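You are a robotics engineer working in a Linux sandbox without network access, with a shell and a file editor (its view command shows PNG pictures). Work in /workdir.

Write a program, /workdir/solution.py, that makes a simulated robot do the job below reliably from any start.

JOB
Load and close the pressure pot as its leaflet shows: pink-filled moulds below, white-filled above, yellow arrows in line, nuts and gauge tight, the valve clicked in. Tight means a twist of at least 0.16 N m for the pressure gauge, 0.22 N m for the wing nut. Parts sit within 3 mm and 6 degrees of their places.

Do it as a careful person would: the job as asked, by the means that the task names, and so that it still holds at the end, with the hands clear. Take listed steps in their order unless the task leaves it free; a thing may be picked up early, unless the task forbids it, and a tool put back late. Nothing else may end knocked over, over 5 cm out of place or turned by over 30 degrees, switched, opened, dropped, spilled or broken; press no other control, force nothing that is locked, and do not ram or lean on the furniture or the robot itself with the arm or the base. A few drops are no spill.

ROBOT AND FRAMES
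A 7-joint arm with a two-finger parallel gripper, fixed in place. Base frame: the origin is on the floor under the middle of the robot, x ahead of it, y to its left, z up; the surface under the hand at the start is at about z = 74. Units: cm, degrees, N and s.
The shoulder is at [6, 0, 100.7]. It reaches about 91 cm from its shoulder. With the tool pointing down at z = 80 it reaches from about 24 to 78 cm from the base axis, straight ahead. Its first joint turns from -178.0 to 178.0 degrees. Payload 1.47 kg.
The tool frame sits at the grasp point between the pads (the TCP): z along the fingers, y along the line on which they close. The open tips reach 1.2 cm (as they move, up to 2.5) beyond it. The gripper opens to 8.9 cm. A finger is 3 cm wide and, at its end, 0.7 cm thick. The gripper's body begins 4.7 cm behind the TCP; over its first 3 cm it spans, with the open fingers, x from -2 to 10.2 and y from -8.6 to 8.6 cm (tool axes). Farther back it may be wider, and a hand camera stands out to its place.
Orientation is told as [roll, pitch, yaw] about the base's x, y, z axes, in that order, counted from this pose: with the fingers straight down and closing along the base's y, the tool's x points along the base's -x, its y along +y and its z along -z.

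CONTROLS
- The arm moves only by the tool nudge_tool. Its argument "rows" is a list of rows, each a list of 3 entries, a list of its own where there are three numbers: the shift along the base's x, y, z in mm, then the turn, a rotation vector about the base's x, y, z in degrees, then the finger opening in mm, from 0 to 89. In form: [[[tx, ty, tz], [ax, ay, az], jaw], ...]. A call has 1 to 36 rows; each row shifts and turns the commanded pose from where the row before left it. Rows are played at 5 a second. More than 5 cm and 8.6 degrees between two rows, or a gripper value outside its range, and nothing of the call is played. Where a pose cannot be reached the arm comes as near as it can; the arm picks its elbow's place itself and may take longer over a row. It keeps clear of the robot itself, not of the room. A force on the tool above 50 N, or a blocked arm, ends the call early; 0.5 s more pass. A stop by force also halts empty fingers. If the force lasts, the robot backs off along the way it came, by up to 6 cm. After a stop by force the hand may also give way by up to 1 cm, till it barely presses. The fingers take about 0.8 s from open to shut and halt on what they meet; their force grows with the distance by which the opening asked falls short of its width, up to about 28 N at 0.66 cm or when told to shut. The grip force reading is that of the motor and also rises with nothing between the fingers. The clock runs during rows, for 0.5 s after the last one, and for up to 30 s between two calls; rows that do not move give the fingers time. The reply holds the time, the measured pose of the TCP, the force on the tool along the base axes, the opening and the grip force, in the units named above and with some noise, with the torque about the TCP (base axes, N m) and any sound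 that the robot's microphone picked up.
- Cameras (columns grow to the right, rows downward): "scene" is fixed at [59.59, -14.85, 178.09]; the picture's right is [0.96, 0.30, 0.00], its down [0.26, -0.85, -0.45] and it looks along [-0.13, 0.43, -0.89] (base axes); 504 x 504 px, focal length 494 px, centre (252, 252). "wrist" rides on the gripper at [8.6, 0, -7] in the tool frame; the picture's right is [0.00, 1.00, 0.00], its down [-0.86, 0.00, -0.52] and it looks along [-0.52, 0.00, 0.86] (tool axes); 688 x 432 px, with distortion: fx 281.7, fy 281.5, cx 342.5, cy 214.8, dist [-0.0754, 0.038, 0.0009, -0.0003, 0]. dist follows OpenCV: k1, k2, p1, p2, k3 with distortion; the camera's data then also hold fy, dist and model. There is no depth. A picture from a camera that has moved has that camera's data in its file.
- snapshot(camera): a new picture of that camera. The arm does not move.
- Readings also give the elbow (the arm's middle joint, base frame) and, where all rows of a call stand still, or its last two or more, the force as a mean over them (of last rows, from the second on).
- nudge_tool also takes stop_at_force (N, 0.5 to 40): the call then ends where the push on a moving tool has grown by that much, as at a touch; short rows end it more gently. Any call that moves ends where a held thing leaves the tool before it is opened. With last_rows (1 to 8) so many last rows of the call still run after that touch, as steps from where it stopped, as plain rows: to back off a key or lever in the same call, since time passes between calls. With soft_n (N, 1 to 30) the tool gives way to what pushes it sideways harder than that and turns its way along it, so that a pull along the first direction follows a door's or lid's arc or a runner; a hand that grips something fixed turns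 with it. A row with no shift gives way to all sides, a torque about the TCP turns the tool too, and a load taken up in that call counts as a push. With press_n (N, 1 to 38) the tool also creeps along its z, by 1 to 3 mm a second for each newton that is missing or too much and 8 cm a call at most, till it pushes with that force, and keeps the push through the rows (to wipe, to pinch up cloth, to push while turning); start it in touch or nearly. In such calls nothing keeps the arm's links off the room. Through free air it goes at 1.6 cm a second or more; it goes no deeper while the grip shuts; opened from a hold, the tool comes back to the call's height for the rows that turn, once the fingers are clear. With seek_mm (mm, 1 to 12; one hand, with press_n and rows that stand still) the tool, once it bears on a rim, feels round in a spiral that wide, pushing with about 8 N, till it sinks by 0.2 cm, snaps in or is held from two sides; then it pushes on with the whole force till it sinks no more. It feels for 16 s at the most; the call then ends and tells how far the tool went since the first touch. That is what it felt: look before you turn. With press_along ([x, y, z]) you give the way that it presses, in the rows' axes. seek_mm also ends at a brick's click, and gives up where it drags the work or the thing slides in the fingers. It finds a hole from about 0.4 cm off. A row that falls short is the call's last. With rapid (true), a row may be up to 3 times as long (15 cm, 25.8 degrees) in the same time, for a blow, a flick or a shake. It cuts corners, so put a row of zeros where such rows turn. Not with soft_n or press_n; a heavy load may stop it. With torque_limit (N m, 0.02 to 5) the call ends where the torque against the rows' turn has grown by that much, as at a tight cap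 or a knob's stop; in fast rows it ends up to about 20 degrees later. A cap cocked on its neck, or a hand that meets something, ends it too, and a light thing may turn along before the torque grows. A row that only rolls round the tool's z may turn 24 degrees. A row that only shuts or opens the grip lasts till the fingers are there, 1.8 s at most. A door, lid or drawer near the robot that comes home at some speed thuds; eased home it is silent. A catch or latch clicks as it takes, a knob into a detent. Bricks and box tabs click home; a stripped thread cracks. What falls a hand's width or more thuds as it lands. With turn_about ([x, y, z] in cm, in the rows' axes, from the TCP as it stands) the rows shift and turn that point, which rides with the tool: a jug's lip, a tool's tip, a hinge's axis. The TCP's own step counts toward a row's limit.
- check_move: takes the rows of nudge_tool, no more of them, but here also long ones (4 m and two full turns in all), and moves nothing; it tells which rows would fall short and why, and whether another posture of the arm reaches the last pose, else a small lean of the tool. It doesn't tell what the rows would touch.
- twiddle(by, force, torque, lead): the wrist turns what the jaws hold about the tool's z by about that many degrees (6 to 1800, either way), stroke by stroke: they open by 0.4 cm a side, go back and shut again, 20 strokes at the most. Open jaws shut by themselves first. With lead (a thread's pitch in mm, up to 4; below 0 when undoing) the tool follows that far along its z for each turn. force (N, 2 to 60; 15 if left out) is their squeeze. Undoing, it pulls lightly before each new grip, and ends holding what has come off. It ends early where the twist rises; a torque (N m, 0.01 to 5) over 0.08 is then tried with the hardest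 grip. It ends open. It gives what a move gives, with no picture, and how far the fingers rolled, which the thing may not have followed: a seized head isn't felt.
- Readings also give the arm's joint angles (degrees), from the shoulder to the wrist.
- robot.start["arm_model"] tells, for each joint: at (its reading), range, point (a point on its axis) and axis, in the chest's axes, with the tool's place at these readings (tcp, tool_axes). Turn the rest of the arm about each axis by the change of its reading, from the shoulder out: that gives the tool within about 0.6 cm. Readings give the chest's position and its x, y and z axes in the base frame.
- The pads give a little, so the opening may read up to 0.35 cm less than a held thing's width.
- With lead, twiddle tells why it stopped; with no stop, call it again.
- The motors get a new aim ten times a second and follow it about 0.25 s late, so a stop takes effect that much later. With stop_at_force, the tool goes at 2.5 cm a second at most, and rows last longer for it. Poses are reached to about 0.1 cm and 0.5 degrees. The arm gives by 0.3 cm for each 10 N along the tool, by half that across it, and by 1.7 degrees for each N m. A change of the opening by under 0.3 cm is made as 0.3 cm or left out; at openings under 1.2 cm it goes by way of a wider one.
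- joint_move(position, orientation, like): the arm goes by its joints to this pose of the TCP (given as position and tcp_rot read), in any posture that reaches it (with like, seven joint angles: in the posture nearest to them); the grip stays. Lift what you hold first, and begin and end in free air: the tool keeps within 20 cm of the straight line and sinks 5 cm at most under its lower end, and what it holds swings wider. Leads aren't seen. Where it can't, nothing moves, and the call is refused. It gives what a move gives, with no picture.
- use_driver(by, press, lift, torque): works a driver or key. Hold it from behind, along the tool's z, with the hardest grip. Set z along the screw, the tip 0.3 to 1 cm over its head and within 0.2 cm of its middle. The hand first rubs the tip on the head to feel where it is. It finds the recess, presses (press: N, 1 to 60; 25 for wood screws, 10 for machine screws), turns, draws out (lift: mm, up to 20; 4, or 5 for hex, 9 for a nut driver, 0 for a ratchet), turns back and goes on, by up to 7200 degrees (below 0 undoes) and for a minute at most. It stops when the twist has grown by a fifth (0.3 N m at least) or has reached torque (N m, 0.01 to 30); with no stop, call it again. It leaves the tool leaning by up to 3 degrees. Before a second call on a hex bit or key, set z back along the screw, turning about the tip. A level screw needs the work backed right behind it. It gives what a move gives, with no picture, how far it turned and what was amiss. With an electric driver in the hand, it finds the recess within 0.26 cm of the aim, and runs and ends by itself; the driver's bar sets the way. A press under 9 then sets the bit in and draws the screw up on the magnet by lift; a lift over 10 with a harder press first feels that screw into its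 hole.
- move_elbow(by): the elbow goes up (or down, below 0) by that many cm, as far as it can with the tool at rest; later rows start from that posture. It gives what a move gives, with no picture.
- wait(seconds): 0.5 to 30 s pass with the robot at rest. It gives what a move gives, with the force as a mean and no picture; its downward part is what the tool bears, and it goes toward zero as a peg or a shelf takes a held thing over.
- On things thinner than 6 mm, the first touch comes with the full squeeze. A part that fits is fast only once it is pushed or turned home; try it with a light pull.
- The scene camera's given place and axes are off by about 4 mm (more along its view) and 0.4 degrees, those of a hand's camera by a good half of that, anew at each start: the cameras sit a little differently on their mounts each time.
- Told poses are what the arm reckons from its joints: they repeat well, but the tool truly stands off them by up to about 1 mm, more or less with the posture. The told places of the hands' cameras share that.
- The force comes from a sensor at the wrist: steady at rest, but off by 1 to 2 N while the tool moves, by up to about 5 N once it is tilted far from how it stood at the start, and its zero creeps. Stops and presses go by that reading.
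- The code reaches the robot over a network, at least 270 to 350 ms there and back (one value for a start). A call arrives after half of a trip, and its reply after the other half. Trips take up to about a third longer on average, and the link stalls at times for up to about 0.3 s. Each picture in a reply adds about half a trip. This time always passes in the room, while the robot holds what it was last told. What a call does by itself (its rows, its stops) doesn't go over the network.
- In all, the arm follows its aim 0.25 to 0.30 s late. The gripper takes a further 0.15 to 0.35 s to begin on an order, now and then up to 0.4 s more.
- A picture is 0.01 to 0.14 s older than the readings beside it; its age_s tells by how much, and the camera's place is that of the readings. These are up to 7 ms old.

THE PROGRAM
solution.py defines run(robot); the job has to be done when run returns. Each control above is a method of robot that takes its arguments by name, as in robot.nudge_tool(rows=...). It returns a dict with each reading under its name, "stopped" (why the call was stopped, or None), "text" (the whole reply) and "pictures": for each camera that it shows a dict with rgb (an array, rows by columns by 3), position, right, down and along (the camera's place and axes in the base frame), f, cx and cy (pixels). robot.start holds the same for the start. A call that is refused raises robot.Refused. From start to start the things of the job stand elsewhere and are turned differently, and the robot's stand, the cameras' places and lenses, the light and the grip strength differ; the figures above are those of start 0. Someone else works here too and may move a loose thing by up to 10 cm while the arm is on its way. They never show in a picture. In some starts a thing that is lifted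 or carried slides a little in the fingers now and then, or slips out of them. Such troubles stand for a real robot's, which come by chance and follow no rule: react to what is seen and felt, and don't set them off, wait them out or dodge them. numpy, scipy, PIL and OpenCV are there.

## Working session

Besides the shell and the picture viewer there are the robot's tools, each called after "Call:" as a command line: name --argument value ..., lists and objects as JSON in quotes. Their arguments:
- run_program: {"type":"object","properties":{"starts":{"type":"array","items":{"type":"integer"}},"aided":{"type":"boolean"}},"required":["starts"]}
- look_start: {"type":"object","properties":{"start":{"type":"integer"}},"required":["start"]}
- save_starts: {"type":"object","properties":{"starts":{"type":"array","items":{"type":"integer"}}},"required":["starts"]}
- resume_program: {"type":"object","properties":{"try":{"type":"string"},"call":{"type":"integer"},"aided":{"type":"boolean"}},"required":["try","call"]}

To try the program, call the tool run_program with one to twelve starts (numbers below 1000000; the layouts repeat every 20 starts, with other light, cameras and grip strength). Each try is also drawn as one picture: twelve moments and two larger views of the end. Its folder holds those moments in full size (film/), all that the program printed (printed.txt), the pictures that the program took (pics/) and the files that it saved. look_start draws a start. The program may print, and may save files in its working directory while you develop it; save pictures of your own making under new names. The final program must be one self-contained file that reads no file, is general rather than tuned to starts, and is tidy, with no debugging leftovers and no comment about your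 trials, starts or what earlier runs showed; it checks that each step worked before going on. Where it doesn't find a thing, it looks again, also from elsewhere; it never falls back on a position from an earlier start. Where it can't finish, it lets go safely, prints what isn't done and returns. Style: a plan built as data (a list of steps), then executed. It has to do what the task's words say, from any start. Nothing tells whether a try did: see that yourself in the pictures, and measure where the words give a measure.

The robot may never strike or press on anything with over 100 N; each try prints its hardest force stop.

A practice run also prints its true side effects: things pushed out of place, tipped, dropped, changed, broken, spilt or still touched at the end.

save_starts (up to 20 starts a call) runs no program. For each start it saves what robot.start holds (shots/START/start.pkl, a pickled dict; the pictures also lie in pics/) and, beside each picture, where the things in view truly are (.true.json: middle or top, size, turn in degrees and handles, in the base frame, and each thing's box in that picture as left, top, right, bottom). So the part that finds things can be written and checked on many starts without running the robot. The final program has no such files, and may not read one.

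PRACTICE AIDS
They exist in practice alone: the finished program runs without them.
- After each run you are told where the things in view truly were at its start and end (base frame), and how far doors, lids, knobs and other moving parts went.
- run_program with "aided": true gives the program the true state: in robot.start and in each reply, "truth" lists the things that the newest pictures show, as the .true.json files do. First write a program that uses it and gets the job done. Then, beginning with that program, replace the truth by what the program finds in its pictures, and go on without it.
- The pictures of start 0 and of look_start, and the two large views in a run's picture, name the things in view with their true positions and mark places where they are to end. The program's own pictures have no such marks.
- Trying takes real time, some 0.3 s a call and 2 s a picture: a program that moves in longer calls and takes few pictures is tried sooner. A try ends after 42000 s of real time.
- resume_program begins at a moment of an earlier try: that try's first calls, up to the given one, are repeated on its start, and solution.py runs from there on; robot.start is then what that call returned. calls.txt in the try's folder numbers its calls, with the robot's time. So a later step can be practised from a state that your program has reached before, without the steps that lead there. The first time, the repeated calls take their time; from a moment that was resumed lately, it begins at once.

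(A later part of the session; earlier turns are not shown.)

```bash
cd /workdir && cat src/b_job.py
```

```text
# ---------------------------------------------------------------- the job

class Job:
    """The actions that the plan's steps name. Each raises Trouble unless it has seen or felt that it worked."""

    def __init__(self, robot):
        self.arm = Arm(robot)
        self.mover = Mover(self.arm)
        self.scene = Scene(self.arm, self.mover)
        self.planner = Planner(self.mover)
        self.hand = Hand(self.scene, self.planner)
        self.fastener = Fastener(self.scene, self.planner)

    def survey(self):
        self.scene.survey()

    def calibrate(self):
        self.scene.calibrate()

    def choose(self, seat):
        """The loose part that is to go into a seat: one that has fallen, else the nearest."""
        loose = self.scene.loose(seat.kind)
        for thing in loose:
            if not any(other.pink == seat.pink for other in loose):
                self.scene.locate(thing)
        fitting = [thing for thing in loose if thing.pink == seat.pink]
        if not fitting:
            raise Trouble('no mould with the right filling is to be seen')
        return min(fitting, key=lambda thing: (not thing.fallen, apart(thing.pose, self.scene.seat_pose(seat))))

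    def install(self, seat):
        """Brings a part to its seat, by way of the table where it needs a new grip."""
        scene, hand, thing = self.scene, self.hand, self.choose(seat)
        for _ in range(10):
            scene.locate(thing)
            if thing.pink != seat.pink:
                thing = self.choose(seat)
                continue
            blocker = self.blocker(thing)
            if blocker:
                self.move_aside(blocker)
                continue
            seats = scene.seat_pose(seat) @ turn(Z, np.arange(0, 360, seat.period or 15))
            move = self.planner.next_carry(thing, seats, scene.relief(thing), scene.table)
            if not hand.pick(thing, move.grip):
                continue
            if hand.held_fast():
                hand.let_go()
                return self.confirm(thing, seat)
            if move.final:
                hand.fit_in(move.goal, seat)
                return self.confirm(thing, seat)
            hand.set_down(move.goal)
        raise Trouble(f'the {seat.kind.name} does not come to lie so that it can be fitted')

    def confirm(self, thing, seat):
        """Makes sure that a part sits in its seat, and gives the part. A thread has shown that by holding it there."""
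        fit = Fit(thing.pose, 1.0, 0) if thing.kind.thread else self.scene.inspect(thing, seat.support)
        place = self.scene.seat_pose(seat)
        yaw = heading((inverse(place) @ fit.pose)[:3, 0])
        twisted = wrapped(yaw, seat.period) if seat.period else 0
        seated = Thing(thing.kind, place @ turn(Z, yaw - twisted))
        thing.pose = fit.pose
        off, lean = thing.middle - seated.middle, angle_between(fit.pose[:3, 2], Z)
        snug = (fit.support > 0.4 and length(off[:2]) < 0.3 + np.radians(lean) * thing.kind.middle[2] and off[2] < 0.22
                and abs(twisted) < 5 and lean < seat.lean)
        if not (length(off) < 1.2 if thing.kind.thread else snug):
            raise Trouble(f'the {thing.kind.name} does not sit in its place')
        thing.pose, thing.seat = seated.pose, seat
        return thing

    def access(self, thing, others):
        """The costs of a thing's grips where it lies among the others."""
        return self.planner.grip_costs(thing.kind.grips, thing.pose[None], Relief(others))[0]

    def blocker(self, thing):
        """A loose part that leaves the hand no way to a thing, if there is one."""
        scene = self.scene
        if np.isinf(self.access(thing, scene.known(thing)).min()):
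            loose = [other for other in scene.known(thing) if other.kind.grips and not other.seat]
            for other in sorted(loose, key=lambda other: length(other.middle - thing.middle) - other.kind.radius)[:4]:
                if self.access(thing, scene.known(thing, other)).min() < np.inf:
                    return other
        return None

    def move_aside(self, thing):
        self.scene.locate(thing)
        move = self.planner.relocation(thing, self.scene.relief(thing), self.scene.table)
        if self.hand.pick(thing, move.grip):
            self.hand.set_down(move.goal)

    def make_room(self, seats):
        """Moves small parts away that would be hard to get at once these seats are taken."""
        scene = self.scene
        coming = [Thing(seat.kind, scene.seat_pose(seat)) for seat in seats]
        for thing in 2 * (scene.loose(NUT) + scene.loose(VALVE) + scene.loose(GAUGE)):
            now, later = self.access(thing, scene.known(thing)), self.access(thing, scene.known(thing) + coming)
            if later.min() > 2.5 and np.isfinite(later).sum() < np.isfinite(now).sum():
                self.move_aside(thing)

    def run_down(self, seat):
        """Spins a nut down its stud till it is nearly on the lid."""
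        nut, thread = self.scene.occupant(seat) or self.install(seat), NUT.thread
        self.fastener.screw(nut, self.fastener.fork(nut), thread.free, 0.1)
        if not self.fastener.sight_nut(nut) and self.scene.inspect(nut).support < 0.4:
            nut.seat, nut.turned = None, 0.0
            raise Trouble('the wing nut has come off its stud')
        turns = (self.scene.seat_pose(seat)[2, 3] - nut.pose[2, 3]) / thread.pitch
        if 360 * turns < thread.free / 2:
            nut.turned = 360 * max(turns, 0)
            raise Trouble('the wing nut does not run down its stud')

    def tighten(self, seats, twist):
        """Turns the nuts crosswise, half a turn at a time, till each has met the twist."""
        nuts, fastener = [self.scene.occupant(seat) for seat in seats], self.fastener
        while nuts:
            if max(nut.turned for nut in nuts) > NUT.thread.most:
                raise Trouble('a wing nut turns without getting tight')
            nuts = [nut for nut in nuts if not fastener.screw(nut, fastener.pliers(nut), nut.turned + 180, twist)]

    def click_valve(self):
        """Presses the valve, and makes sure that it has sunk into its catch."""
        valve = self.scene.occupant(VALVE_PORT)
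        self.fastener.press_valve(valve, self.scene.inspect(valve, LID_SEAT).pose)
        self.confirm(valve, VALVE_HOME)

    def tighten_gauge(self, twist):
        gauge = self.scene.occupant(GAUGE_PORT)
        if not self.fastener.screw(gauge, self.fastener.clamp(gauge), GAUGE.thread.most, twist):
            raise Trouble('the gauge turns without getting tight')

    def withdraw(self):
        self.scene.look(place_of(self.scene.base.pose) + 12 * Z, 32, 30)

    def recovery(self):
        """What is done after trouble, before the step is tried anew."""
        return [self.hand.put_back, self.hand.get_clear] + [self.scene.find_pot] * (self.scene.table is not None)


Step = namedtuple('Step', 'text action arguments', defaults=[()])

PLAN = [
    Step('find the parts', Job.survey),
    Step('measure the base', Job.calibrate),
    *[Step('put a pink-filled mould on the base', Job.install, [seat]) for seat in LOWER_TRAYS],
    Step('stand the shelf over them', Job.install, [SHELF_SEAT]),
    *[Step('put a white-filled mould on the shelf', Job.install, [seat]) for seat in UPPER_TRAYS],
    Step('make room round the pot', Job.make_room, [[BARREL_SEAT, LID_SEAT, *NUT_SEATS]]),
    Step('put the barrel on', Job.install, [BARREL_SEAT]),
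    Step('put the seal on the barrel', Job.install, [SEAL_SEAT]),
    Step('put the lid on with the arrows in line', Job.install, [LID_SEAT]),
    *[step for seat in NUT_SEATS for step in (Step('put a wing nut on its stud', Job.install, [seat]),
                                              Step('run the wing nut down', Job.run_down, [seat]))],
    Step('snug the wing nuts up crosswise', Job.tighten, [NUT_SEATS, 0.15]),
    Step('tighten the wing nuts crosswise', Job.tighten, [NUT_SEATS, 0.33]),
    Step('go over the wing nuts once more', Job.tighten, [NUT_SEATS, 0.33]),
    Step('put the valve in its port', Job.install, [VALVE_PORT]),
    Step('press the valve till it clicks', Job.click_valve),
    Step('put the gauge in its port', Job.install, [GAUGE_PORT]),
    Step('screw the gauge tight', Job.tighten_gauge, [0.25]),
    Step('take the hand away', Job.withdraw),
]
ATTEMPTS = 5


def attempt(robot, action, *arguments):
    """Runs an action. Gives what went wrong, if anything did."""
    try:
        action(*arguments)
    except (Trouble, robot.Refused) as trouble:
        return str(trouble)


def perform(robot, job, step):
    """Does one step, anew after trouble. Gives the last trouble if it could not be done."""
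    for _ in range(ATTEMPTS):
        trouble = attempt(robot, step.action, job, *step.arguments)
        if trouble is None:
            return None
        for action in job.recovery():
            attempt(robot, action)
    return trouble


def run(robot):
    job = Job(robot)
    for number, step in enumerate(PLAN):
        trouble = perform(robot, job, step)
        if trouble:
            print(f'Stopped: {trouble}. Not done:', '; '.join(left.text for left in PLAN[number:]))
            return
    print('The pressure pot is loaded and closed.')
```

```bash
cd /workdir && cat src/9_hand.py src/a_fasten.py
```

```text
# ---------------------------------------------------------------- handling parts

HELD_FIRMLY = (0.05, 0.02, 0.02, 0.5, 1.5, 0.5)
HELD_LOOSELY = (0.12, 0.03, 0.12, 1.0, 6.0, 1.0)


class Hand:
    """Picks parts up, carries them and puts them down. `hold` is the held part's pose in the tool's axes."""

    def __init__(self, scene, planner):
        self.scene, self.planner, self.arm, self.mover = scene, planner, scene.arm, scene.mover
        self.thing = self.grip = self.hold = self.first_hold = self.origin = None
        self.slid, self.doubted = False, np.eye(4)

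    def headroom(self, thing, tool, opening):
        """How far the tool has to rise from a pose for the fingertips to pass over the thing."""
        return carry(thing.pose, thing.kind.rough_skin)[:, 2].max() + 1.0 - carry(tool, hand_skin(opening))[:, 2].min()

    def pick(self, thing, grip):
        """Takes hold of the thing. False if it is no longer there when the hand arrives."""
        arm, scene = self.arm, self.scene
        height = self.headroom(thing, thing.pose @ grip.pose, grip.opening)
        self.mover.travel(raised(thing.pose @ grip.pose, height), scene.relief(), opening=grip.opening)
        fit = fit_resting(thing.kind, thing.pose, scene.uncovered(thing, [scene.view()]), 0.3)
        if fit.support > 0.55:
            thing.pose = fit.pose
        elif fit.samples > 20 and fit.support < 0.35 and apart(self.doubted, thing.pose) > 0.5:
            self.doubted = thing.pose
            return False
        tool = thing.pose @ grip.pose
        if not self.reach_down(tool, height, grip, thing.lowest) or not self.close_on(grip):
            self.planner.shunned.append(tool)
            raise Trouble(f'the fingers did not get hold of the {thing.kind.name}')
        self.thing, self.grip, self.origin, self.slid = thing, grip, thing.pose, False
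        self.hold = self.first_hold = inverse(raised(tool, arm.pose[2, 3] - tool[2, 3])) @ thing.pose
        return True

    def reach_down(self, tool, height, grip, floor):
        """Lowers the open fingers to a grip, feeling for the floor if it is close. False if something is in the way."""
        arm = self.arm
        opened, closed = (carry(tool, hand_skin(opening))[:, 2].min() - floor for opening in (grip.opening, grip.width or 2.0))
        feel = closed < 0.2
        arm.close_in(raised(tool, height - 0.7))
        arm.close_in(raised(tool, -opened - 0.25 if feel else 0), 0.15 if feel else 0.3, stop_at_force=3 if feel else 6)
        if arm.pose[2, 3] - tool[2, 3] > 0.3:
            return False
        return arm.go(raised(arm.aim, opened - closed + 0.03)) if feel else True

    def close_on(self, grip):
        """Shuts the jaws. True if they then stand as wide as the part should make them."""
        self.arm.set_jaw(grip.squeeze)
        self.arm.rest()
        return max(0.3, grip.width - 0.6) < self.arm.width < (grip.width or WIDE_OPEN) + 0.5

    def check_grip(self):
        thing = self.thing
        thing.pose = self.arm.pose @ self.hold
        if self.arm.lost_hold or self.arm.width < max(self.grip.squeeze + 0.12, self.grip.width - 0.7, 0.3):
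            under = self.scene.relief(thing).height(carry(thing.pose, thing.kind.rough_skin))
            thing.pose, thing.fallen, self.thing = raised(thing.pose, min(under - thing.lowest, 0)), True, None
            raise Trouble(f'the {thing.kind.name} slipped out')

    def held_fast(self, height=2.0):
        """Lifts the part straight up, and tells whether something keeps it down."""
        low, force = self.arm.pose[2, 3], 4 if self.thing.kind.small else 15
        while not self.arm.go(raised(self.arm.aim, low + height - self.arm.pose[2, 3]), 0.4, stop_at_force=force):
            self.check_grip()
            if self.arm.pose[2, 3] < low + 0.2 or force > 8:
                return True
            force += 5
        self.check_grip()
        return False

    def sight(self):
        """Measures how the part sits in the fingers, where it may have slid down, and gives the view."""
        self.check_grip()
        view, tool, thing = self.scene.view(), self.arm.pose, self.thing
        pads, expected = tool @ shift(z=tip_reach(self.arm.width) - 0.6), tool @ self.first_hold
        firm = slid = fit_edges(thing.kind, expected, [view], HELD_FIRMLY, pads, (5, 3, 2))
        if firm.support < 0.5:
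            slid = max((fit_edges(thing.kind, raised(expected, -drop), [view], HELD_LOOSELY, raised(pads, -drop))
                        for drop in np.arange(0, 1.1, 0.25)), key=lambda fit: fit.support)
        if slid.support > max(firm.support + 0.2, 0.5):
            self.hold = self.first_hold = inverse(tool) @ slid.pose
            self.slid = True
        elif firm.support > 0.45:
            self.hold = inverse(tool) @ firm.pose
        thing.pose = tool @ self.hold
        return view

    def bring(self, pose):
        """Carries the part to a pose."""
        self.mover.travel(pose @ inverse(self.hold), self.scene.relief(self.thing), load=carry(self.hold, self.thing.kind.rough_skin))

    def lower(self, pose, clear, beyond):
        """Lowers the part till it touches, between `clear` over the pose and `beyond` under it. Gives how high it stands."""
        self.arm.close_in(raised(pose, clear) @ inverse(self.hold), 0.3, stop_at_force=4)
        if not self.arm.stopped:
            self.arm.close_in(raised(pose, -beyond) @ inverse(self.hold), 0.15, stop_at_force=4)
        self.check_grip()
        return self.thing.pose[2, 3] - pose[2, 3]

    def let_go(self):
        thing, self.thing = self.thing, None
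        self.arm.set_jaw(self.grip.opening)
        self.arm.go(raised(self.arm.aim, max(1.0, self.headroom(thing, self.arm.pose, self.grip.opening))), 1.0)

    def set_down(self, pose):
        """Puts the part on the table."""
        self.bring(raised(pose, 1.5))
        self.lower(pose, 0.7, 0.8)
        self.thing.fallen = not Thing(self.thing.kind, pose).at_rest
        self.let_go()

    def put_back(self):
        """Returns a held part to where it was taken from. Failing that, it is let go where it has a support."""
        if not self.thing:
            return
        self.check_grip()
        try:
            if not self.held_fast():
                return self.set_down(self.origin)
        except Trouble:
            if not self.thing:
                raise
            self.lower(raised(self.thing.pose, TABLE - self.thing.lowest), 0.3, 0.8)
        self.let_go()

    def get_clear(self):
        """Frees the empty hand from whatever it touches."""
        if not self.thing:
            if self.arm.width > self.arm.jaw + 0.3:
                self.arm.set_jaw(self.arm.width + 1)
            self.arm.go(raised(self.arm.aim, 3.0), 1.0)

    def fit_in(self, pose, seat):
        """Puts the part into a seat, lining the two up in the camera's picture.

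        A part with a thread is let go only once the thread holds it against a light pull.
        """
        in_seat = inverse(self.scene.seat_pose(seat)) @ pose
        self.sight()
        self.bring(raised(pose, seat.depth + 0.9))
        for retry in range(4):
            pose = self.line_up(seat, in_seat)
            height = self.lower(pose, seat.depth + 0.3, 0.45)
            went_in = height < (0.05 if seat.kind.thread else 0.17) and not self.slid and not retry or self.feel_in(pose)
            if went_in and not seat.kind.thread or self.held_fast(pose[2, 3] + seat.depth + 0.9 - self.thing.pose[2, 3]):
                return self.let_go()
        raise Trouble(f'the {seat.kind.name} does not go into its place')

    def line_up(self, seat, in_seat):
        """Brings the part right over its seat, and gives the pose in which it is to end."""
        for _ in range(3):
            if not self.scene.track_pot(seat.support, [self.sight()]):
                raise Trouble('the pot has moved')
            pose = self.scene.seat_pose(seat) @ in_seat
            hover = raised(pose, seat.depth + 0.9)
            if apart(hover, self.thing.pose) < 0.25:
                break
            self.arm.close_in(hover @ inverse(self.hold), 0.5, stop_at_force=6)
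        return pose

    def feel_in(self, pose):
        """Feels round for the way in. True if the part has gone in."""
        self.arm.follow([self.arm.aim] * 5, press_n=8, seek_mm=3, press_along=[0, 0, -1])
        self.check_grip()
        height = self.thing.pose[2, 3] - pose[2, 3]
        return height < 0.27 if 'sank' in (self.arm.stopped or '') else height < 0.17 and not self.thing.kind.small


# ---------------------------------------------------------------- fastening

Wrench = namedtuple('Wrench', 'tool_at first last opening squeeze width slack give')
"""A way to turn a part: the tool's pose by angle, the free arc, the jaws' openings,
the angle by which the part always lags, and the angle by which it lags more under load."""

VALVE_PRESSES = pinches((0, 0, VALVE_HEIGHT), 0.0, 0.0, ALL_ROUND, (0, 15, 30), 0.0)
BACK_OFF = shift(z=-3.2)


class Fastener:
    """Turns the nuts and the gauge and presses the valve home. Angles count clockwise, the way that tightens."""

    def __init__(self, scene, planner):
        self.scene, self.planner, self.arm, self.mover = scene, planner, scene.arm, scene.mover

    def free_arc(self, tool_at, opening, thing):
        """The first and last angle of the longest arc on which the tool's poses are in reach and clear."""
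        angles = np.arange(0, 360, 10.0)
        margin, joints, _ = self.mover.rate(tool_at(angles), hand_skin(opening), self.scene.relief(thing))
        spare = self.mover.chain.solve(tool_at(angles) @ BACK_OFF)[1]
        order = np.roll(np.arange(36), -joints[:, 6].argmin())
        free = np.r_[False, ((margin >= 0) & (spare > 4) & (np.abs(joints[:, 6]) < 155))[order], False]
        starts, ends = np.flatnonzero(np.diff(free)).reshape(-1, 2).T
        if not len(starts):
            return 0.0, 0.0
        best = (ends - starts).argmax()
        return angles[order[starts[best]]], angles[order[starts[best]]] + 10.0 * (ends - starts - 1)[best]

    def fork(self, nut):
        """The fingers as a loose fork round a nut's wings, leaning as little as the reach allows."""
        centre = place_of(raised(self.scene.seat_pose(nut.seat), 0.6))
        across = unit(np.cross(centre - self.mover.chain.shoulder, Z))
        for lean in range(0, 25, 3):
            def tool_at(angles):
                return shift(*centre) @ turn(across, lean) @ turn(-Z, angles) @ HAND_DOWN @ shift(z=0.8 - tip_reach(2.2))
            first, last = self.free_arc(tool_at, 5.0, nut)
            if last - first >= 220:
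                return Wrench(tool_at, first, (first + last + 220) / 2, 5.0, 2.2, 2.2, 29, 0)
        raise Trouble('a wing nut is out of reach')

    def pliers(self, nut):
        """The fingers shut on a nut's boss. Under load they slip till they bear on the wings."""
        return self.fork(nut)._replace(squeeze=0.0, width=1.65, slack=0, give=21)

    def clamp(self, gauge):
        """The fingers shut on the gauge's head, tilted as little as the reach allows."""
        axis = shift(*place_of(raised(self.scene.seat_pose(gauge.seat), -min(gauge.turned / 3600, 0.3))))
        for tilt in (0, 10, 20, 30):
            grip = pinches((0, 0, 2.9), 4.12, 5.2, (0,), (tilt,), 0.9)[0]

            def tool_at(angles):
                return axis @ turn(-Z, angles) @ grip.pose
            first, last = self.free_arc(tool_at, grip.opening, gauge)
            if last - first >= 140 - 3 * tilt:
                return Wrench(tool_at, first, last, grip.opening, 0.0, grip.width, 0, 0)
        raise Trouble('the gauge is out of reach')

    def sight_nut(self, nut):
        """Measures from above how a nut's wings stand and how far down it is. False if it doesn't show on its stud."""
        view = self.scene.view()
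        if not self.scene.track_pot(LID_SEAT, [view]):
            raise Trouble('the pot has moved')
        starts = [nut.pose @ turn(Z, yaw) @ shift(z=rise) for yaw, rise in zip(*grid(range(0, 180, 20), (0, 0.4)))]
        fit = max((fit_edges(NUT, start, [view], (0.05, 0.05, 0.2, 0, 0, 10), None, (6, 3, 2)) for start in starts),
                  key=lambda fit: fit.support)
        if fit.support > 0.5:
            nut.pose = shift(*place_of(self.scene.seat_pose(nut.seat))[:2], fit.pose[2, 3]) @ turn(Z, heading(fit.pose[:3, 0]))
        return fit.support > 0.5

    def first_angle(self, thing, wrench):
        """Where a stroke begins. On a nut the pads have to stand along the wings."""
        latest = wrench.last - 44
        return latest - (latest + heading(thing.pose[:3, 0])) % 180 if thing.kind is NUT else wrench.first

    def approach(self, thing, wrench):
        """Sets the open fingers round the part, and gives their angle."""
        arm, angle = self.arm, self.first_angle(thing, wrench)
        self.mover.travel(wrench.tool_at(angle) @ BACK_OFF, self.scene.relief(), opening=wrench.opening)
        if thing.kind is NUT and self.sight_nut(thing):
            angle = self.sweep(lambda angles: wrench.tool_at(angles) @ BACK_OFF, angle, self.first_angle(thing, wrench), 21)
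        arm.close_in(wrench.tool_at(angle) @ shift(z=-2.5))
        if not arm.close_in(wrench.tool_at(angle), 0.4, stop_at_force=8):
            raise Trouble(f'the fingers met something beside the {thing.kind.name}')
        return angle

    def twist(self, thing):
        """The torque that the tool meets about a part's axis."""
        return (self.arm.torque + np.cross(place_of(self.arm.pose - thing.pose) / 100, self.arm.force))[2]

    def sweep(self, tool_at, start, end, step, **options):
        """Turns the tool from one angle toward another, and gives the angle that it came to."""
        rolls_only = angle_between(tool_at(0.0)[:3, 2], tool_at(90.0)[:3, 2]) < 0.01
        count = int(abs(end - start) / min(step, 21 if rolls_only else 7)) + 1
        if self.arm.follow(tool_at(np.linspace(start, end, count + 1)[1:]), **options):
            return end
        if 'torque' not in self.arm.stopped and 'left the tool' not in self.arm.stopped:
            raise Trouble(self.arm.stopped)
        angles = np.linspace(start, end, 600)
        return angles[length(rotation_vector(tool_at(angles) @ inverse(self.arm.pose))).argmin()]

    def stroke(self, tool_at, angle, end, step, twist, meter):
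        """Turns toward the end angle, creeping once there is resistance. Gives the angle and the twist there."""
        readings, level, creeps = [0.0, 0.0], 0.0, 0
        while angle < end and level < twist:
            if creeps > 0 or level > 0.08:
                angle, creeps = self.sweep(tool_at, angle, angle + 1.5, 3), creeps - 1
            else:
                angle, creeps = self.sweep(tool_at, angle, end, step, torque_limit=0.12), 18
            readings.append(meter())
            level = max(np.mean(readings[-3:]), readings[-1] - 0.18)
        return angle, level

    def screw(self, thing, wrench, until, twist):
        """Turns a part, stroke by stroke, till it has gone `until` degrees in all. True if it meets the twist first."""
        arm, thread = self.arm, thing.kind.thread
        angle = self.approach(thing, wrench)
        offset = place_of(arm.aim - wrench.tool_at(angle))
        while True:
            start, idle = angle, self.twist(thing)
            sinking = thread.pitch / 360 * (thing.kind is GAUGE and thing.turned < 1100)

            def tool_at(angles):
                return shift(*offset) @ shift(z=-sinking * (angles - start)) @ wrench.tool_at(angles)

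            arm.set_jaw(wrench.squeeze)
            if abs(arm.width - wrench.width) > 0.5:
                raise Trouble(f'the fingers did not close properly on the {thing.kind.name}')
            goal = min(until, thread.free) if thing.turned < thread.free - 5 else until
            end = min(wrench.last, start + wrench.slack + goal - thing.turned)
            angle, level = self.stroke(tool_at, start, end, 21 if goal <= thread.free else 3, twist,
                                       lambda: self.twist(thing) - idle)
            went = max(angle - start - wrench.slack - wrench.give * (level > 0.1), 0)
            thing.turned += went
            thing.pose = thing.pose @ turn(-Z, went) @ shift(z=-thread.pitch * went / 360)
            arm.set_jaw(wrench.opening)
            if level >= twist or thing.turned > until - 5 - wrench.give:
                arm.go(arm.aim @ BACK_OFF, 1.0)
                return level >= twist
            offset = offset - Z * sinking * went
            angle = self.sweep(lambda angles: shift(*offset) @ wrench.tool_at(angles), angle, self.first_angle(thing, wrench), 21)

    def press_valve(self, valve, seen):
        """Sets the shut fingertips on the valve's cap where it was seen, draws it upright and presses it home."""
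        arm, home = self.arm, self.scene.seat_pose(VALVE_HOME)
        costs = self.planner.grip_costs(VALVE_PRESSES, home[None], self.scene.relief(valve))[0]
        costs += [press.cost for press in VALVE_PRESSES]
        if not np.isfinite(costs.min()):
            raise Trouble('the valve is out of reach')
        tool = home @ VALVE_PRESSES[costs.argmin()].pose
        touch = shift(*place_of((seen - home) @ shift(z=VALVE_HEIGHT))) @ tool
        self.mover.travel(raised(touch, 1.5), self.scene.relief(), opening=0.0)
        arm.close_in(raised(touch, 0.7))
        arm.close_in(raised(touch, -0.5), 0.15, stop_at_force=4)
        arm.push_down(raised(tool, -0.4), 40)
        arm.go(raised(arm.aim, 2.5), 1.0)
```

```bash
cd /workdir && ls runs | tail -20; cat src/3_parts.py
```

```text
025_start18
025_start8
026_start112
026_start134
026_start156
026_start177
026_start198
026_start219
026_start28
026_start49
026_start70
026_start91
027_start111
027_start132
027_start154
027_start176
027_start197
027_start48
027_start69
027_start90
# ---------------------------------------------------------------- the parts

Grip = namedtuple('Grip', 'pose width opening squeeze cost final')
"""A way to hold a part: the tool's pose in the part's frame, the jaws' openings, and whether it serves to fit it."""

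Thread = namedtuple('Thread', 'pitch free most')
"""A thread's pitch, and the degrees that it surely turns freely and at the most."""

UPRIGHT = np.eye(4)
ALL_ROUND = range(0, 360, 15)


def pinches(point, width, opening, yaws, tilts, reach, rest=UPRIGHT, squeeze=0.0, cost=0.0, final=True, offset=0.0):
    """Grips from above on a resting part, with the fingertips `reach` lower than the pinched point.

    At yaw 0 the jaws close along y; a tilt above 0 leans the hand so that its camera comes on top.
    """
    grips = []
    for yaw, tilt in zip(*grid(yaws, tilts)):
        sine, cosine = abs(np.sin(np.radians(tilt))), np.cos(np.radians(tilt))
        depth = min(reach / (sine + cosine), PAD_HALF)
        on_pad = shift(np.sign(tilt) * (PAD_HALF - depth) + offset, 0, depth - tip_reach(width))
        pose = inverse(rest) @ shift(*point) @ turn(Z, yaw) @ turn(Y, tilt) @ HAND_DOWN @ on_pad
        grips.append(Grip(pose, width, opening, squeeze, cost + abs(tilt) / (60 if tilt > 0 else 40), final))
    return grips


def wall_pinches(radius, height, width, opening, reach):
    grips = pinches((0, radius, height), width, opening, (0, 180), (0, 20, 40), reach)
    return [grip._replace(pose=turn(Z, yaw) @ grip.pose, final=grip.cost < 0.5) for yaw in ALL_ROUND for grip in grips]


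class Kind:
    """A kind of thing. Its origin is the middle of its underside as assembled, with z up.

    `rests` are the ways in which it may lie on the table, `tumbles` those that only a fall leads to, and `stages`
    those in which it can be put down. `period` is the turn about z after which it is the same again (0: any).
    """

    def __init__(self, name, solids, grips=(), period=360, rests=(UPRIGHT,), stages=None, thread=None, tumbles=()):
        self.name, self.solids, self.grips, self.period, self.thread = name, solids, grips, period, thread
        self.rests, self.lies, self.stages = rests, rests + tumbles, stages or rests + tumbles
        self.skin = skin_of(solids, 0.15)
        self.rough_skin = skin_of(solids, 0.7)
        self.middle = (self.skin.min(0) + self.skin.max(0)) / 2
        self.radius = length(self.skin - self.middle).max()
        self.small = self.radius < 3.5


STUDS = [(5.8, 7.8), (-5.8, -7.8), (-5.8, 7.8), (5.8, -7.8)]
PLATE_TOP, DISC_TOP, STUD_TOP, SHELF_TOP, LID_TOP, PORT_TOP = 1.05, 1.72, 10.8, 3.0, 0.5, 1.95
TRAY_X, PORT_Y, VALVE_HEIGHT = 3.3, 4.6, 3.85
LEGS = [(x, y) for x in (1.6, -1.6) for y in (5.7, -5.7)]


def tray_rims(z):
    return [Solid(oval(2.36, 4.56, x), z, z + 0.3, 'black', 'dark', oval(2.1, 4.3, x)) for x in (TRAY_X, -TRAY_X)]


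def lying(height, angle=90):
    return shift(z=height) @ turn(X, angle)


BASE = Kind(
    'base',
    [Solid(rectangle(-8, 9.2, 9.2), 0, PLATE_TOP, 'blue', 'blue', flat=True),
     Solid(arrow(7.76, 9.17), PLATE_TOP, PLATE_TOP + 0.02, 'yellow', 'yellow'),
     Solid(circle(6.9), PLATE_TOP, DISC_TOP, 'grey')] + tray_rims(DISC_TOP)
    + [Solid(circle(0.74, x, y), DISC_TOP, DISC_TOP + 0.3, 'black', 'dark', circle(0.44, x, y)) for x, y in LEGS]
    + [Solid(circle(0.4, x, y), PLATE_TOP, STUD_TOP) for x, y in STUDS])
FILLS = (1.9, -1.9)
ACROSS = dict(width=3.85, opening=4.7, yaws=(90, 270), squeeze=3.45)
MOULD_ON_SIDE, MOULD_OVERTURNED = shift(z=1.88) @ turn(Y, 90), shift(z=1.52) @ turn(Y, 180)


def mould_solids(bottom):
    return ([Solid(oval(1.88, 4.11, power=3.55), bottom, 1.52, 'magenta', 'magenta')]
            + [Solid(side * egg(1.55, 1.35, 0.09, 1.9), 1.53, 1.56, 'fill', 'green') for side in (1, -1)])


MOULD_IN_TRAY = Kind('mould', mould_solids(0.35))
MOULD = Kind(
    'mould', mould_solids(0),
    [grip for y in (0, 2.5, -2.5) for grip in pinches((0, y, 1.1), tilts=(0, 15, 30), reach=0.6, cost=abs(y) / 5, **ACROSS)]
    + pinches((0, 0, 1.0), tilts=(-25, 30, 45), reach=0.8, final=False, **ACROSS)
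    + [grip for rest in (UPRIGHT, MOULD_OVERTURNED)
       for grip in pinches((0, 0, 1.0), 8.25, WIDE_OPEN, (0, 180), (0, 20, 40, 52, 60), 0.8, rest, 7.8, 2, False)],
    180, tumbles=(MOULD_ON_SIDE, MOULD_OVERTURNED))
SHELF = Kind(
    'shelf',
    [Solid(circle(6.6), SHELF_TOP - 0.3, SHELF_TOP, 'white', 'blue', flat=True),
     Solid(circle(0.62), SHELF_TOP, 5.7, 'black', 'dark')] + tray_rims(SHELF_TOP)
    + [Solid(circle(0.35, x, y), 0, SHELF_TOP - 0.3) for x, y in LEGS],
    pinches((0, 0, 4.9), 1.25, 3.0, ALL_ROUND, (0, 15, 30), 1.2), 180)
BARREL = Kind(
    'barrel', [Solid(circle(7.6), 0, 7.5, 'glass', 'glass', circle(7.0))], wall_pinches(7.25, 6.6, 0.72, 2.2, 1.0), 0)
SEAL = Kind(
    'seal', [Solid(circle(8.2), 0, 1.08, 'red', 'red', circle(6.88), flat=True)], wall_pinches(7.5, 0.7, 1.42, 2.8, 0.55), 0)
LID = Kind(
    'lid',
    [Solid(rectangle(-8, 8, 9.2), 0, LID_TOP, 'blue', 'blue', flat=True),
     Solid(arrow(6.52, 7.93), LID_TOP, LID_TOP + 0.02, 'yellow', 'yellow'),
     Solid(circle(1.18), LID_TOP, 2.8, 'black', 'yellow')]
    + [Solid(circle(0.9, 0, y), LID_TOP, PORT_TOP, 'brass', 'yellow', circle(0.38, 0, y), True) for y in (PORT_Y, -PORT_Y)]
    + [Solid(circle(0.48, x, y), LID_TOP - 0.02, LID_TOP, None, 'yellow') for x, y in STUDS],
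    pinches((0, 0, 2.0), 2.37, 3.8, ALL_ROUND, (0, 15, 30), 1.2))
WING = np.array([(0.71, 0.23), (1.72, 0.78), (1.88, 1.87), (1.74, 2.1), (1.5, 2.18), (1.0, 2.17), (0.71, 1.33)])
NUT_FLAT, NUT_PROPPED, VALVE_FLAT, GAUGE_FLAT = lying(0.8), lying(1.25, 120), lying(1.1), lying(2.1)
NUT = Kind(
    'wing nut',
    [Solid(circle(0.8), 0, 1.2, 'steel', 'shiny', circle(0.42))]
    + [Solid(WING, -0.195, 0.195, 'steel', 'shiny', frame=turn(Z, yaw) @ turn(X, 90)) for yaw in (0, 180)],
    pinches((0, 0, 0.8), 1.6, 3.0, (0, 180), (0,), 0.55) + pinches((0, 0, 0.8), 1.6, 3.0, (0, 180), (15, 30), 0.6)
    + pinches((0, -1.85, 0.8), 3.8, 5.0, (90, 270), (-25, 0, 20, 35, 48, 60), 0.67, NUT_FLAT, final=False)
    + pinches((0, -1.1, 0.8), 2.2, 3.6, (0, 180), (0,), 0.67, NUT_FLAT, cost=0.7, final=False)
    + pinches((0, -1.65, 0.36), 3.8, 5.0, (90, 270), (-20, 0, 20), 0.23, NUT_PROPPED, cost=1.5, final=False),
    180, (UPRIGHT, NUT_FLAT, NUT_PROPPED), (UPRIGHT, NUT_FLAT), Thread(0.125, 1900, 3600))
VALVE = Kind(
    'valve',
    [Solid(circle(0.35), 0, 1.05, 'brass', 'yellow'), Solid(circle(0.86), 1.05, 2.3, 'brass', 'yellow'),
     Solid(circle(1.08), 2.3, VALVE_HEIGHT, 'red', 'red')],
    pinches((0, -3.05, 1.1), 2.17, 3.6, (90, 270), (52, 58), 0.95, VALVE_FLAT)
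    + pinches((0, -3.05, 1.1), 2.17, 3.6, (90, 270), (45,), 0.95, VALVE_FLAT, cost=1)
    + pinches((0, -3.05, 1.1), 2.17, 3.6, (90, 270), (-30, -15, 0, 15, 30), 0.95, VALVE_FLAT, final=False)
    + pinches((0, -1.95, 1.1), 3.9, 5.1, (0, 180), (0, 20, 35, 50), 0.95, VALVE_FLAT, cost=0.7, final=False),
    0, (VALVE_FLAT,))
GAUGE = Kind(
    'gauge',
    [Solid(circle(0.35), 0, 0.9, None, 'yellow'), Solid(circle(0.65), 0.9, 1.8, 'brass'),
     Solid(circle(2.1), 1.8, 3.68, 'black', 'dark'), Solid(circle(1.86), 3.68, 3.7, 'white', 'light')],
    pinches((0, 0, 2.9), 4.12, 5.4, ALL_ROUND, (0, 15, 30, 45), 1.0)
    + pinches((0, -2.75, 2.1), 4.12, 5.4, (90, 270), (-30, -15, 0, 15, 30, 45, 58), 1.1, GAUGE_FLAT, cost=0.3),
    0, (UPRIGHT, GAUGE_FLAT), (GAUGE_FLAT,), Thread(0.1, 800, 2200))
BLOCK = Kind('drilled block', [Solid(rectangle(-6, 6, 2.5), 0, 1.8, 'wood', 'wood')], period=180)
LEAFLET = Kind('leaflet', [Solid(rectangle(0, 30, 21), 0, 0.04, 'white', 'paper', frame=turn(Y, -62))])


class Seat:
    """A part's place in the pot, told from the part in the seat `support`.

    `depth` is how far the part goes down between close neighbours, `lean` how far it may lean there,
    and `any_yaw` lets it be turned any way.
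    """

    def __init__(self, kind, support, place, depth, lean=3, any_yaw=False, pink=False):
        self.kind, self.support, self.place, self.depth = kind, support, shift(*place), depth
        self.lean, self.period, self.pink = lean, 0 if any_yaw else kind.period, pink


BASE_SEAT = Seat(BASE, None, (0, 0, 0), 0)
LOWER_TRAYS = [Seat(MOULD, BASE_SEAT, (x, 0, DISC_TOP), 0.3, 8, pink=True) for x in (-TRAY_X, TRAY_X)]
SHELF_SEAT = Seat(SHELF, BASE_SEAT, (0, 0, DISC_TOP), 0.3)
UPPER_TRAYS = [Seat(MOULD, SHELF_SEAT, (x, 0, SHELF_TOP), 0.3, 8) for x in (-TRAY_X, TRAY_X)]
BARREL_SEAT = Seat(BARREL, BASE_SEAT, (0, 0, 1.15), 5.2)
SEAL_SEAT = Seat(SEAL, BASE_SEAT, (0, 0, 7.95), 0.7)
LID_SEAT = Seat(LID, BASE_SEAT, (0, 0, 9.12), 1.7)
NUT_SEATS = [Seat(NUT, LID_SEAT, (x, y, 1.36), 0.35, 10, any_yaw=True) for x, y in STUDS]
VALVE_PORT = Seat(VALVE, LID_SEAT, (0, PORT_Y, 1.36), 0.6, 17)
VALVE_HOME = Seat(VALVE, LID_SEAT, (0, PORT_Y, 0.88), 1.1, 5)
GAUGE_PORT = Seat(GAUGE, LID_SEAT, (0, -PORT_Y, 1.45), 0.5, 10)


class Thing:
    """One thing on the table. `seat` is set once it sits in the pot, `fallen` while it may not lie flat on the table."""

    def __init__(self, kind, pose=None):
        self.kind, self.pose, self.seat, self.fallen = kind, pose, None, False
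        self.pinkness = self.turned = 0.0

    @property
    def middle(self):
        return carry(self.pose, self.kind.middle[None])[0]

    @property
    def lowest(self):
        return carry(self.pose, self.kind.skin)[:, 2].min()

    @property
    def at_rest(self):
        return self.lowest < TABLE + 0.35 and any(abs(self.pose[2, 2] - rest[2, 2]) < 0.1 for rest in self.kind.rests)

    @property
    def pink(self):
        return self.pinkness > 0.25
```

```bash
cd /workdir && dev/lg 027_start176 22 23 c | tail -60
```

```text
  fit#146 pick valve [1043] s0.95 n122 d(-.02 -.04 0) (0 0 0) err(-.04 -.12 0 0)
   c1044 2062s nudge 1r (-.2 -.2 -6.6) 0° j36  > (59.17 1.53 79.20) F(-4.0 .2 .1) Tz-.29 w3.64  
   c1045 2066s nudge 19r (-.1 .1 -27.2) 1° j36 {sf3} > (59.13 1.55 76.70) F(-3.9 .3 .7) Tz-.29 w3.64 STOPF19
   c1046 2067s nudge 1r (0 0 .7) 0° j36  > (59.13 1.55 76.70) F(-4.0 .2 .6) Tz-.28 w3.64  
   c1047 2069s nudge 1r (0 0 0) 0° j0  > (59.15 1.57 76.79) F(-4.2 .3 .1) Tz-.27 w2.18  
   c1048 2070s wait {'seconds': .5} > (59.15 1.56 76.79) F(-4.2 .4 .2) Tz-.30 w2.18  
   c1049 2072s nudge 6r (0 0 20.0) 0° j0 {sf4} > (59.15 1.59 78.72) F(-4.0 .3 -.1) Tz-.28 w2.18  
 > fit_in valve
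  fit#147 sight valve [1050] s0.86 n90 d(-.01 -.04 -.04) (0 -.3 -.3) err(-.05 -.03 -.01 0)
   c1051 2076s nudge 10r (0 0 172.3) 0° j0  > (59.14 1.49 95.98) F(-4.0 .2 -.2) Tz-.29 w2.18  
   c1052 2079s joint  > (51.79 31.71 92.99) F(-1.1 -.8 .3) Tz-.03 w2.18  
   c1053 2081s joint  > (45.63 47.38 96.05) F(-1.0 -.6 .8) Tz0.13 w2.18  
   c1054 2085s nudge 4r (0 0 -61.3) 0° j0 {sf12} > (45.59 47.50 89.88) F(-.9 -.5 1.1) Tz0.11 w2.18  
  fit#148 sight valve [1055] s0.26 n90 d(-.03 0 -.02) (.2 .5 -.1) err(.02 -.01 .24 0)
  SLID (.15 -.03 .29) err (.12 -.09 -.06 0)
  fit#149 track_pot lid [1055] s0.82 n204 d(-.02 -.06 0) (0 0 0) err(.09 -.11 0 -.35)
   c1056 2087s nudge 1r (-1.1 0 3.0) 1° j0 {sf6} > (45.51 47.43 90.15) F(-1.0 -.6 .8) Tz0.12 w2.18  
  fit#150 sight valve [1057] s0.70 n91 d(0 .02 -.01) (.4 .3 .1) err(.10 -.15 -.06 0)
  fit#151 track_pot lid [1057] s0.81 n203 d(.02 .04 0) (0 0 0) err(.12 -.07 0 -.33)
   c1058 2088s nudge 2r (-.2 1.0 -5.7) 1° j0 {sf4} > (45.48 47.58 89.57) F(-.9 -.4 1.0) Tz0.11 w2.18  
   c1059 2090s nudge 9r (.1 -.5 -13.4) 0° j0 {sf4} > (45.49 47.57 89.10) F(-.7 -.2 1.9) Tz0.13 w2.18 STOPF7
 = lower .43
 > feel_in
   c1060 2103s nudge 5r (0 0 0) 0° j0 {'press_n': 8, 'seek_mm': 3} > (45.66 47.67 88.50) F(-.3 -1.3 1.4) Tz0.11 w2.18 stopped in row 5: it sank and bears again, or is held from two sides;  s
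 = feel_in True -.14
   c1061 2104s nudge 1r (0 0 0) 0° j36  > (45.64 47.72 88.47) F(-.7 -.5 1.3) Tz0.11 w3.57  
   c1062 2106s nudge 4r (0 0 36.4) 0° j36  > (45.60 47.77 92.13) F(-.7 -.7 1.2) Tz0.12 w3.57  
   c1063 2108s nudge 1r (0 0 0) 0° j89  > (45.62 47.75 92.10) F(-.7 -.6 1.4) Tz0.11 w8.87  
   c1064 2111s joint  > (48.26 46.24 95.69) F(-.5 -.9 1.0) Tz0.02 w8.87  
   c1066 2115s joint  > (46.78 47.53 95.74) F(-.4 -.9 .9) Tz0.02 w8.87  
  fit#152 track_pot lid [1065, 1067] s0.95 n376 d(-.01 .01 0) (0 0 -.1) err(.10 -.07 0 -.47)
  fit#153 inspect valve [1065, 1067] s0.81 n185 d(-.13 .10 -.08) (3.0 5.6 .3) err(-.04 .02 -.14 0)
 = inspect s0.81 tilt6.0
 = confirm off(0 .09 -.23)
STEP 23 press the valve till it clicks call 1067 t2115 cpu83 mb262
   c1068 2119s joint  > (48.11 46.18 95.85) F(-.5 -.7 .9) Tz0.03 w8.87  
   c1070 2123s joint  > (46.63 47.52 95.84) F(-.3 -1.0 1.1) Tz0.02 w8.87  
  fit#154 track_pot lid [1069, 1071] s0.95 n375 d(.01 -.01 0) (0 0 0) err(.11 -.08 0 -.46)
  fit#155 inspect valve [1069, 1071] s0.81 n184 d(0 .10 -.21) (1.7 6.4 .9) err(-.03 .03 -.13 0)
 = inspect s0.81 tilt6.7
 > press_valve valve
   c1072 2128s joint  > (47.18 46.50 91.98) F(-.3 -.9 1.0) Tz0.03 w8.87  
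   c1073 2130s nudge 1r (0 0 0) 0° j0  > (47.18 46.50 91.98) F(-.4 -1.0 1.0) Tz0.02 w0.00  
   c1074 2131s nudge 1r (.1 -.3 -7.7) 0° j0  > (47.19 46.38 91.24) F(-.4 -1.0 1.1) Tz0.02 w0.00  
   c1075 2133s nudge 9r (0 .9 -12.3) 0° j0 {sf4} > (47.21 46.54 90.65) F(-.6 -1.0 1.3) Tz0.03 w0.00 STOPF8
   c1076 2134s nudge 1r (-2.3 -1.2 -2.2) 0° j0  > (47.05 46.40 90.65) F(.1 -.8 3.5) Tz0.02 w0.00  
   c1077 2135s nudge 1r (-.7 .2 -2.2) 0° j0  > (47.04 46.39 90.65) F(.3 -1.8 5.9) Tz0.03 w0.00  
   c1078 2136s nudge 1r (-.6 .3 -2.2) 0° j0  > (47.02 46.38 90.64) F(0 -2.2 8.4) Tz0.03 w0.00  
   c1079 2138s nudge 1r (-.4 .4 -2.2) 0° j0  > (47.06 46.43 90.64) F(-.1 -3.4 11.0) Tz0.03 w0.00  
   c1080 2138s nudge 1r (-.8 -.1 -2.2) 0° j0  > (47.01 46.39 90.44) F(.1 -3.6 12.2) Tz0.03 w0.00  heard: snap
   c1081 2140s nudge 1r (2.7 -1.2 8.9) 0° j0  > (46.98 46.34 90.47) F(-.6 -1.3 1.8) Tz0.02 w0.00  
   c1082 2141s nudge 3r (0 0 25.0) 0° j0  > (46.99 46.34 92.94) F(-.7 -1.0 1.0) Tz0.03 w0.00  
 = press_valve None 0
   c1083 2143s nudge 1r (0 0 0) 0° j89  > (46.99 46.34 92.92) F(-.6 -.8 1.0) Tz0.01 w8.87  
   c1084 2145s joint  > (48.13 46.17 95.91) F(-.4 -.9 .9) Tz0.02 w8.87  
   c1086 2149s joint  > (46.59 47.54 95.78) F(-.5 -.9 .9) Tz0.01 w8.87  
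  fit#156 track_pot lid [1085, 1087] s0.94 n376 d(-.01 0 0) (0 0 0) err(.10 -.08 0 -.49)
  fit#157 inspect valve [1085, 1087] s0.79 n189 d(-.02 .01 -.42) (-.8 -.3 2.0) err(.05 -.06 -.14 0)
 = inspect s0.79 tilt0.8
 = confirm off(-.02 .02 .06)
```

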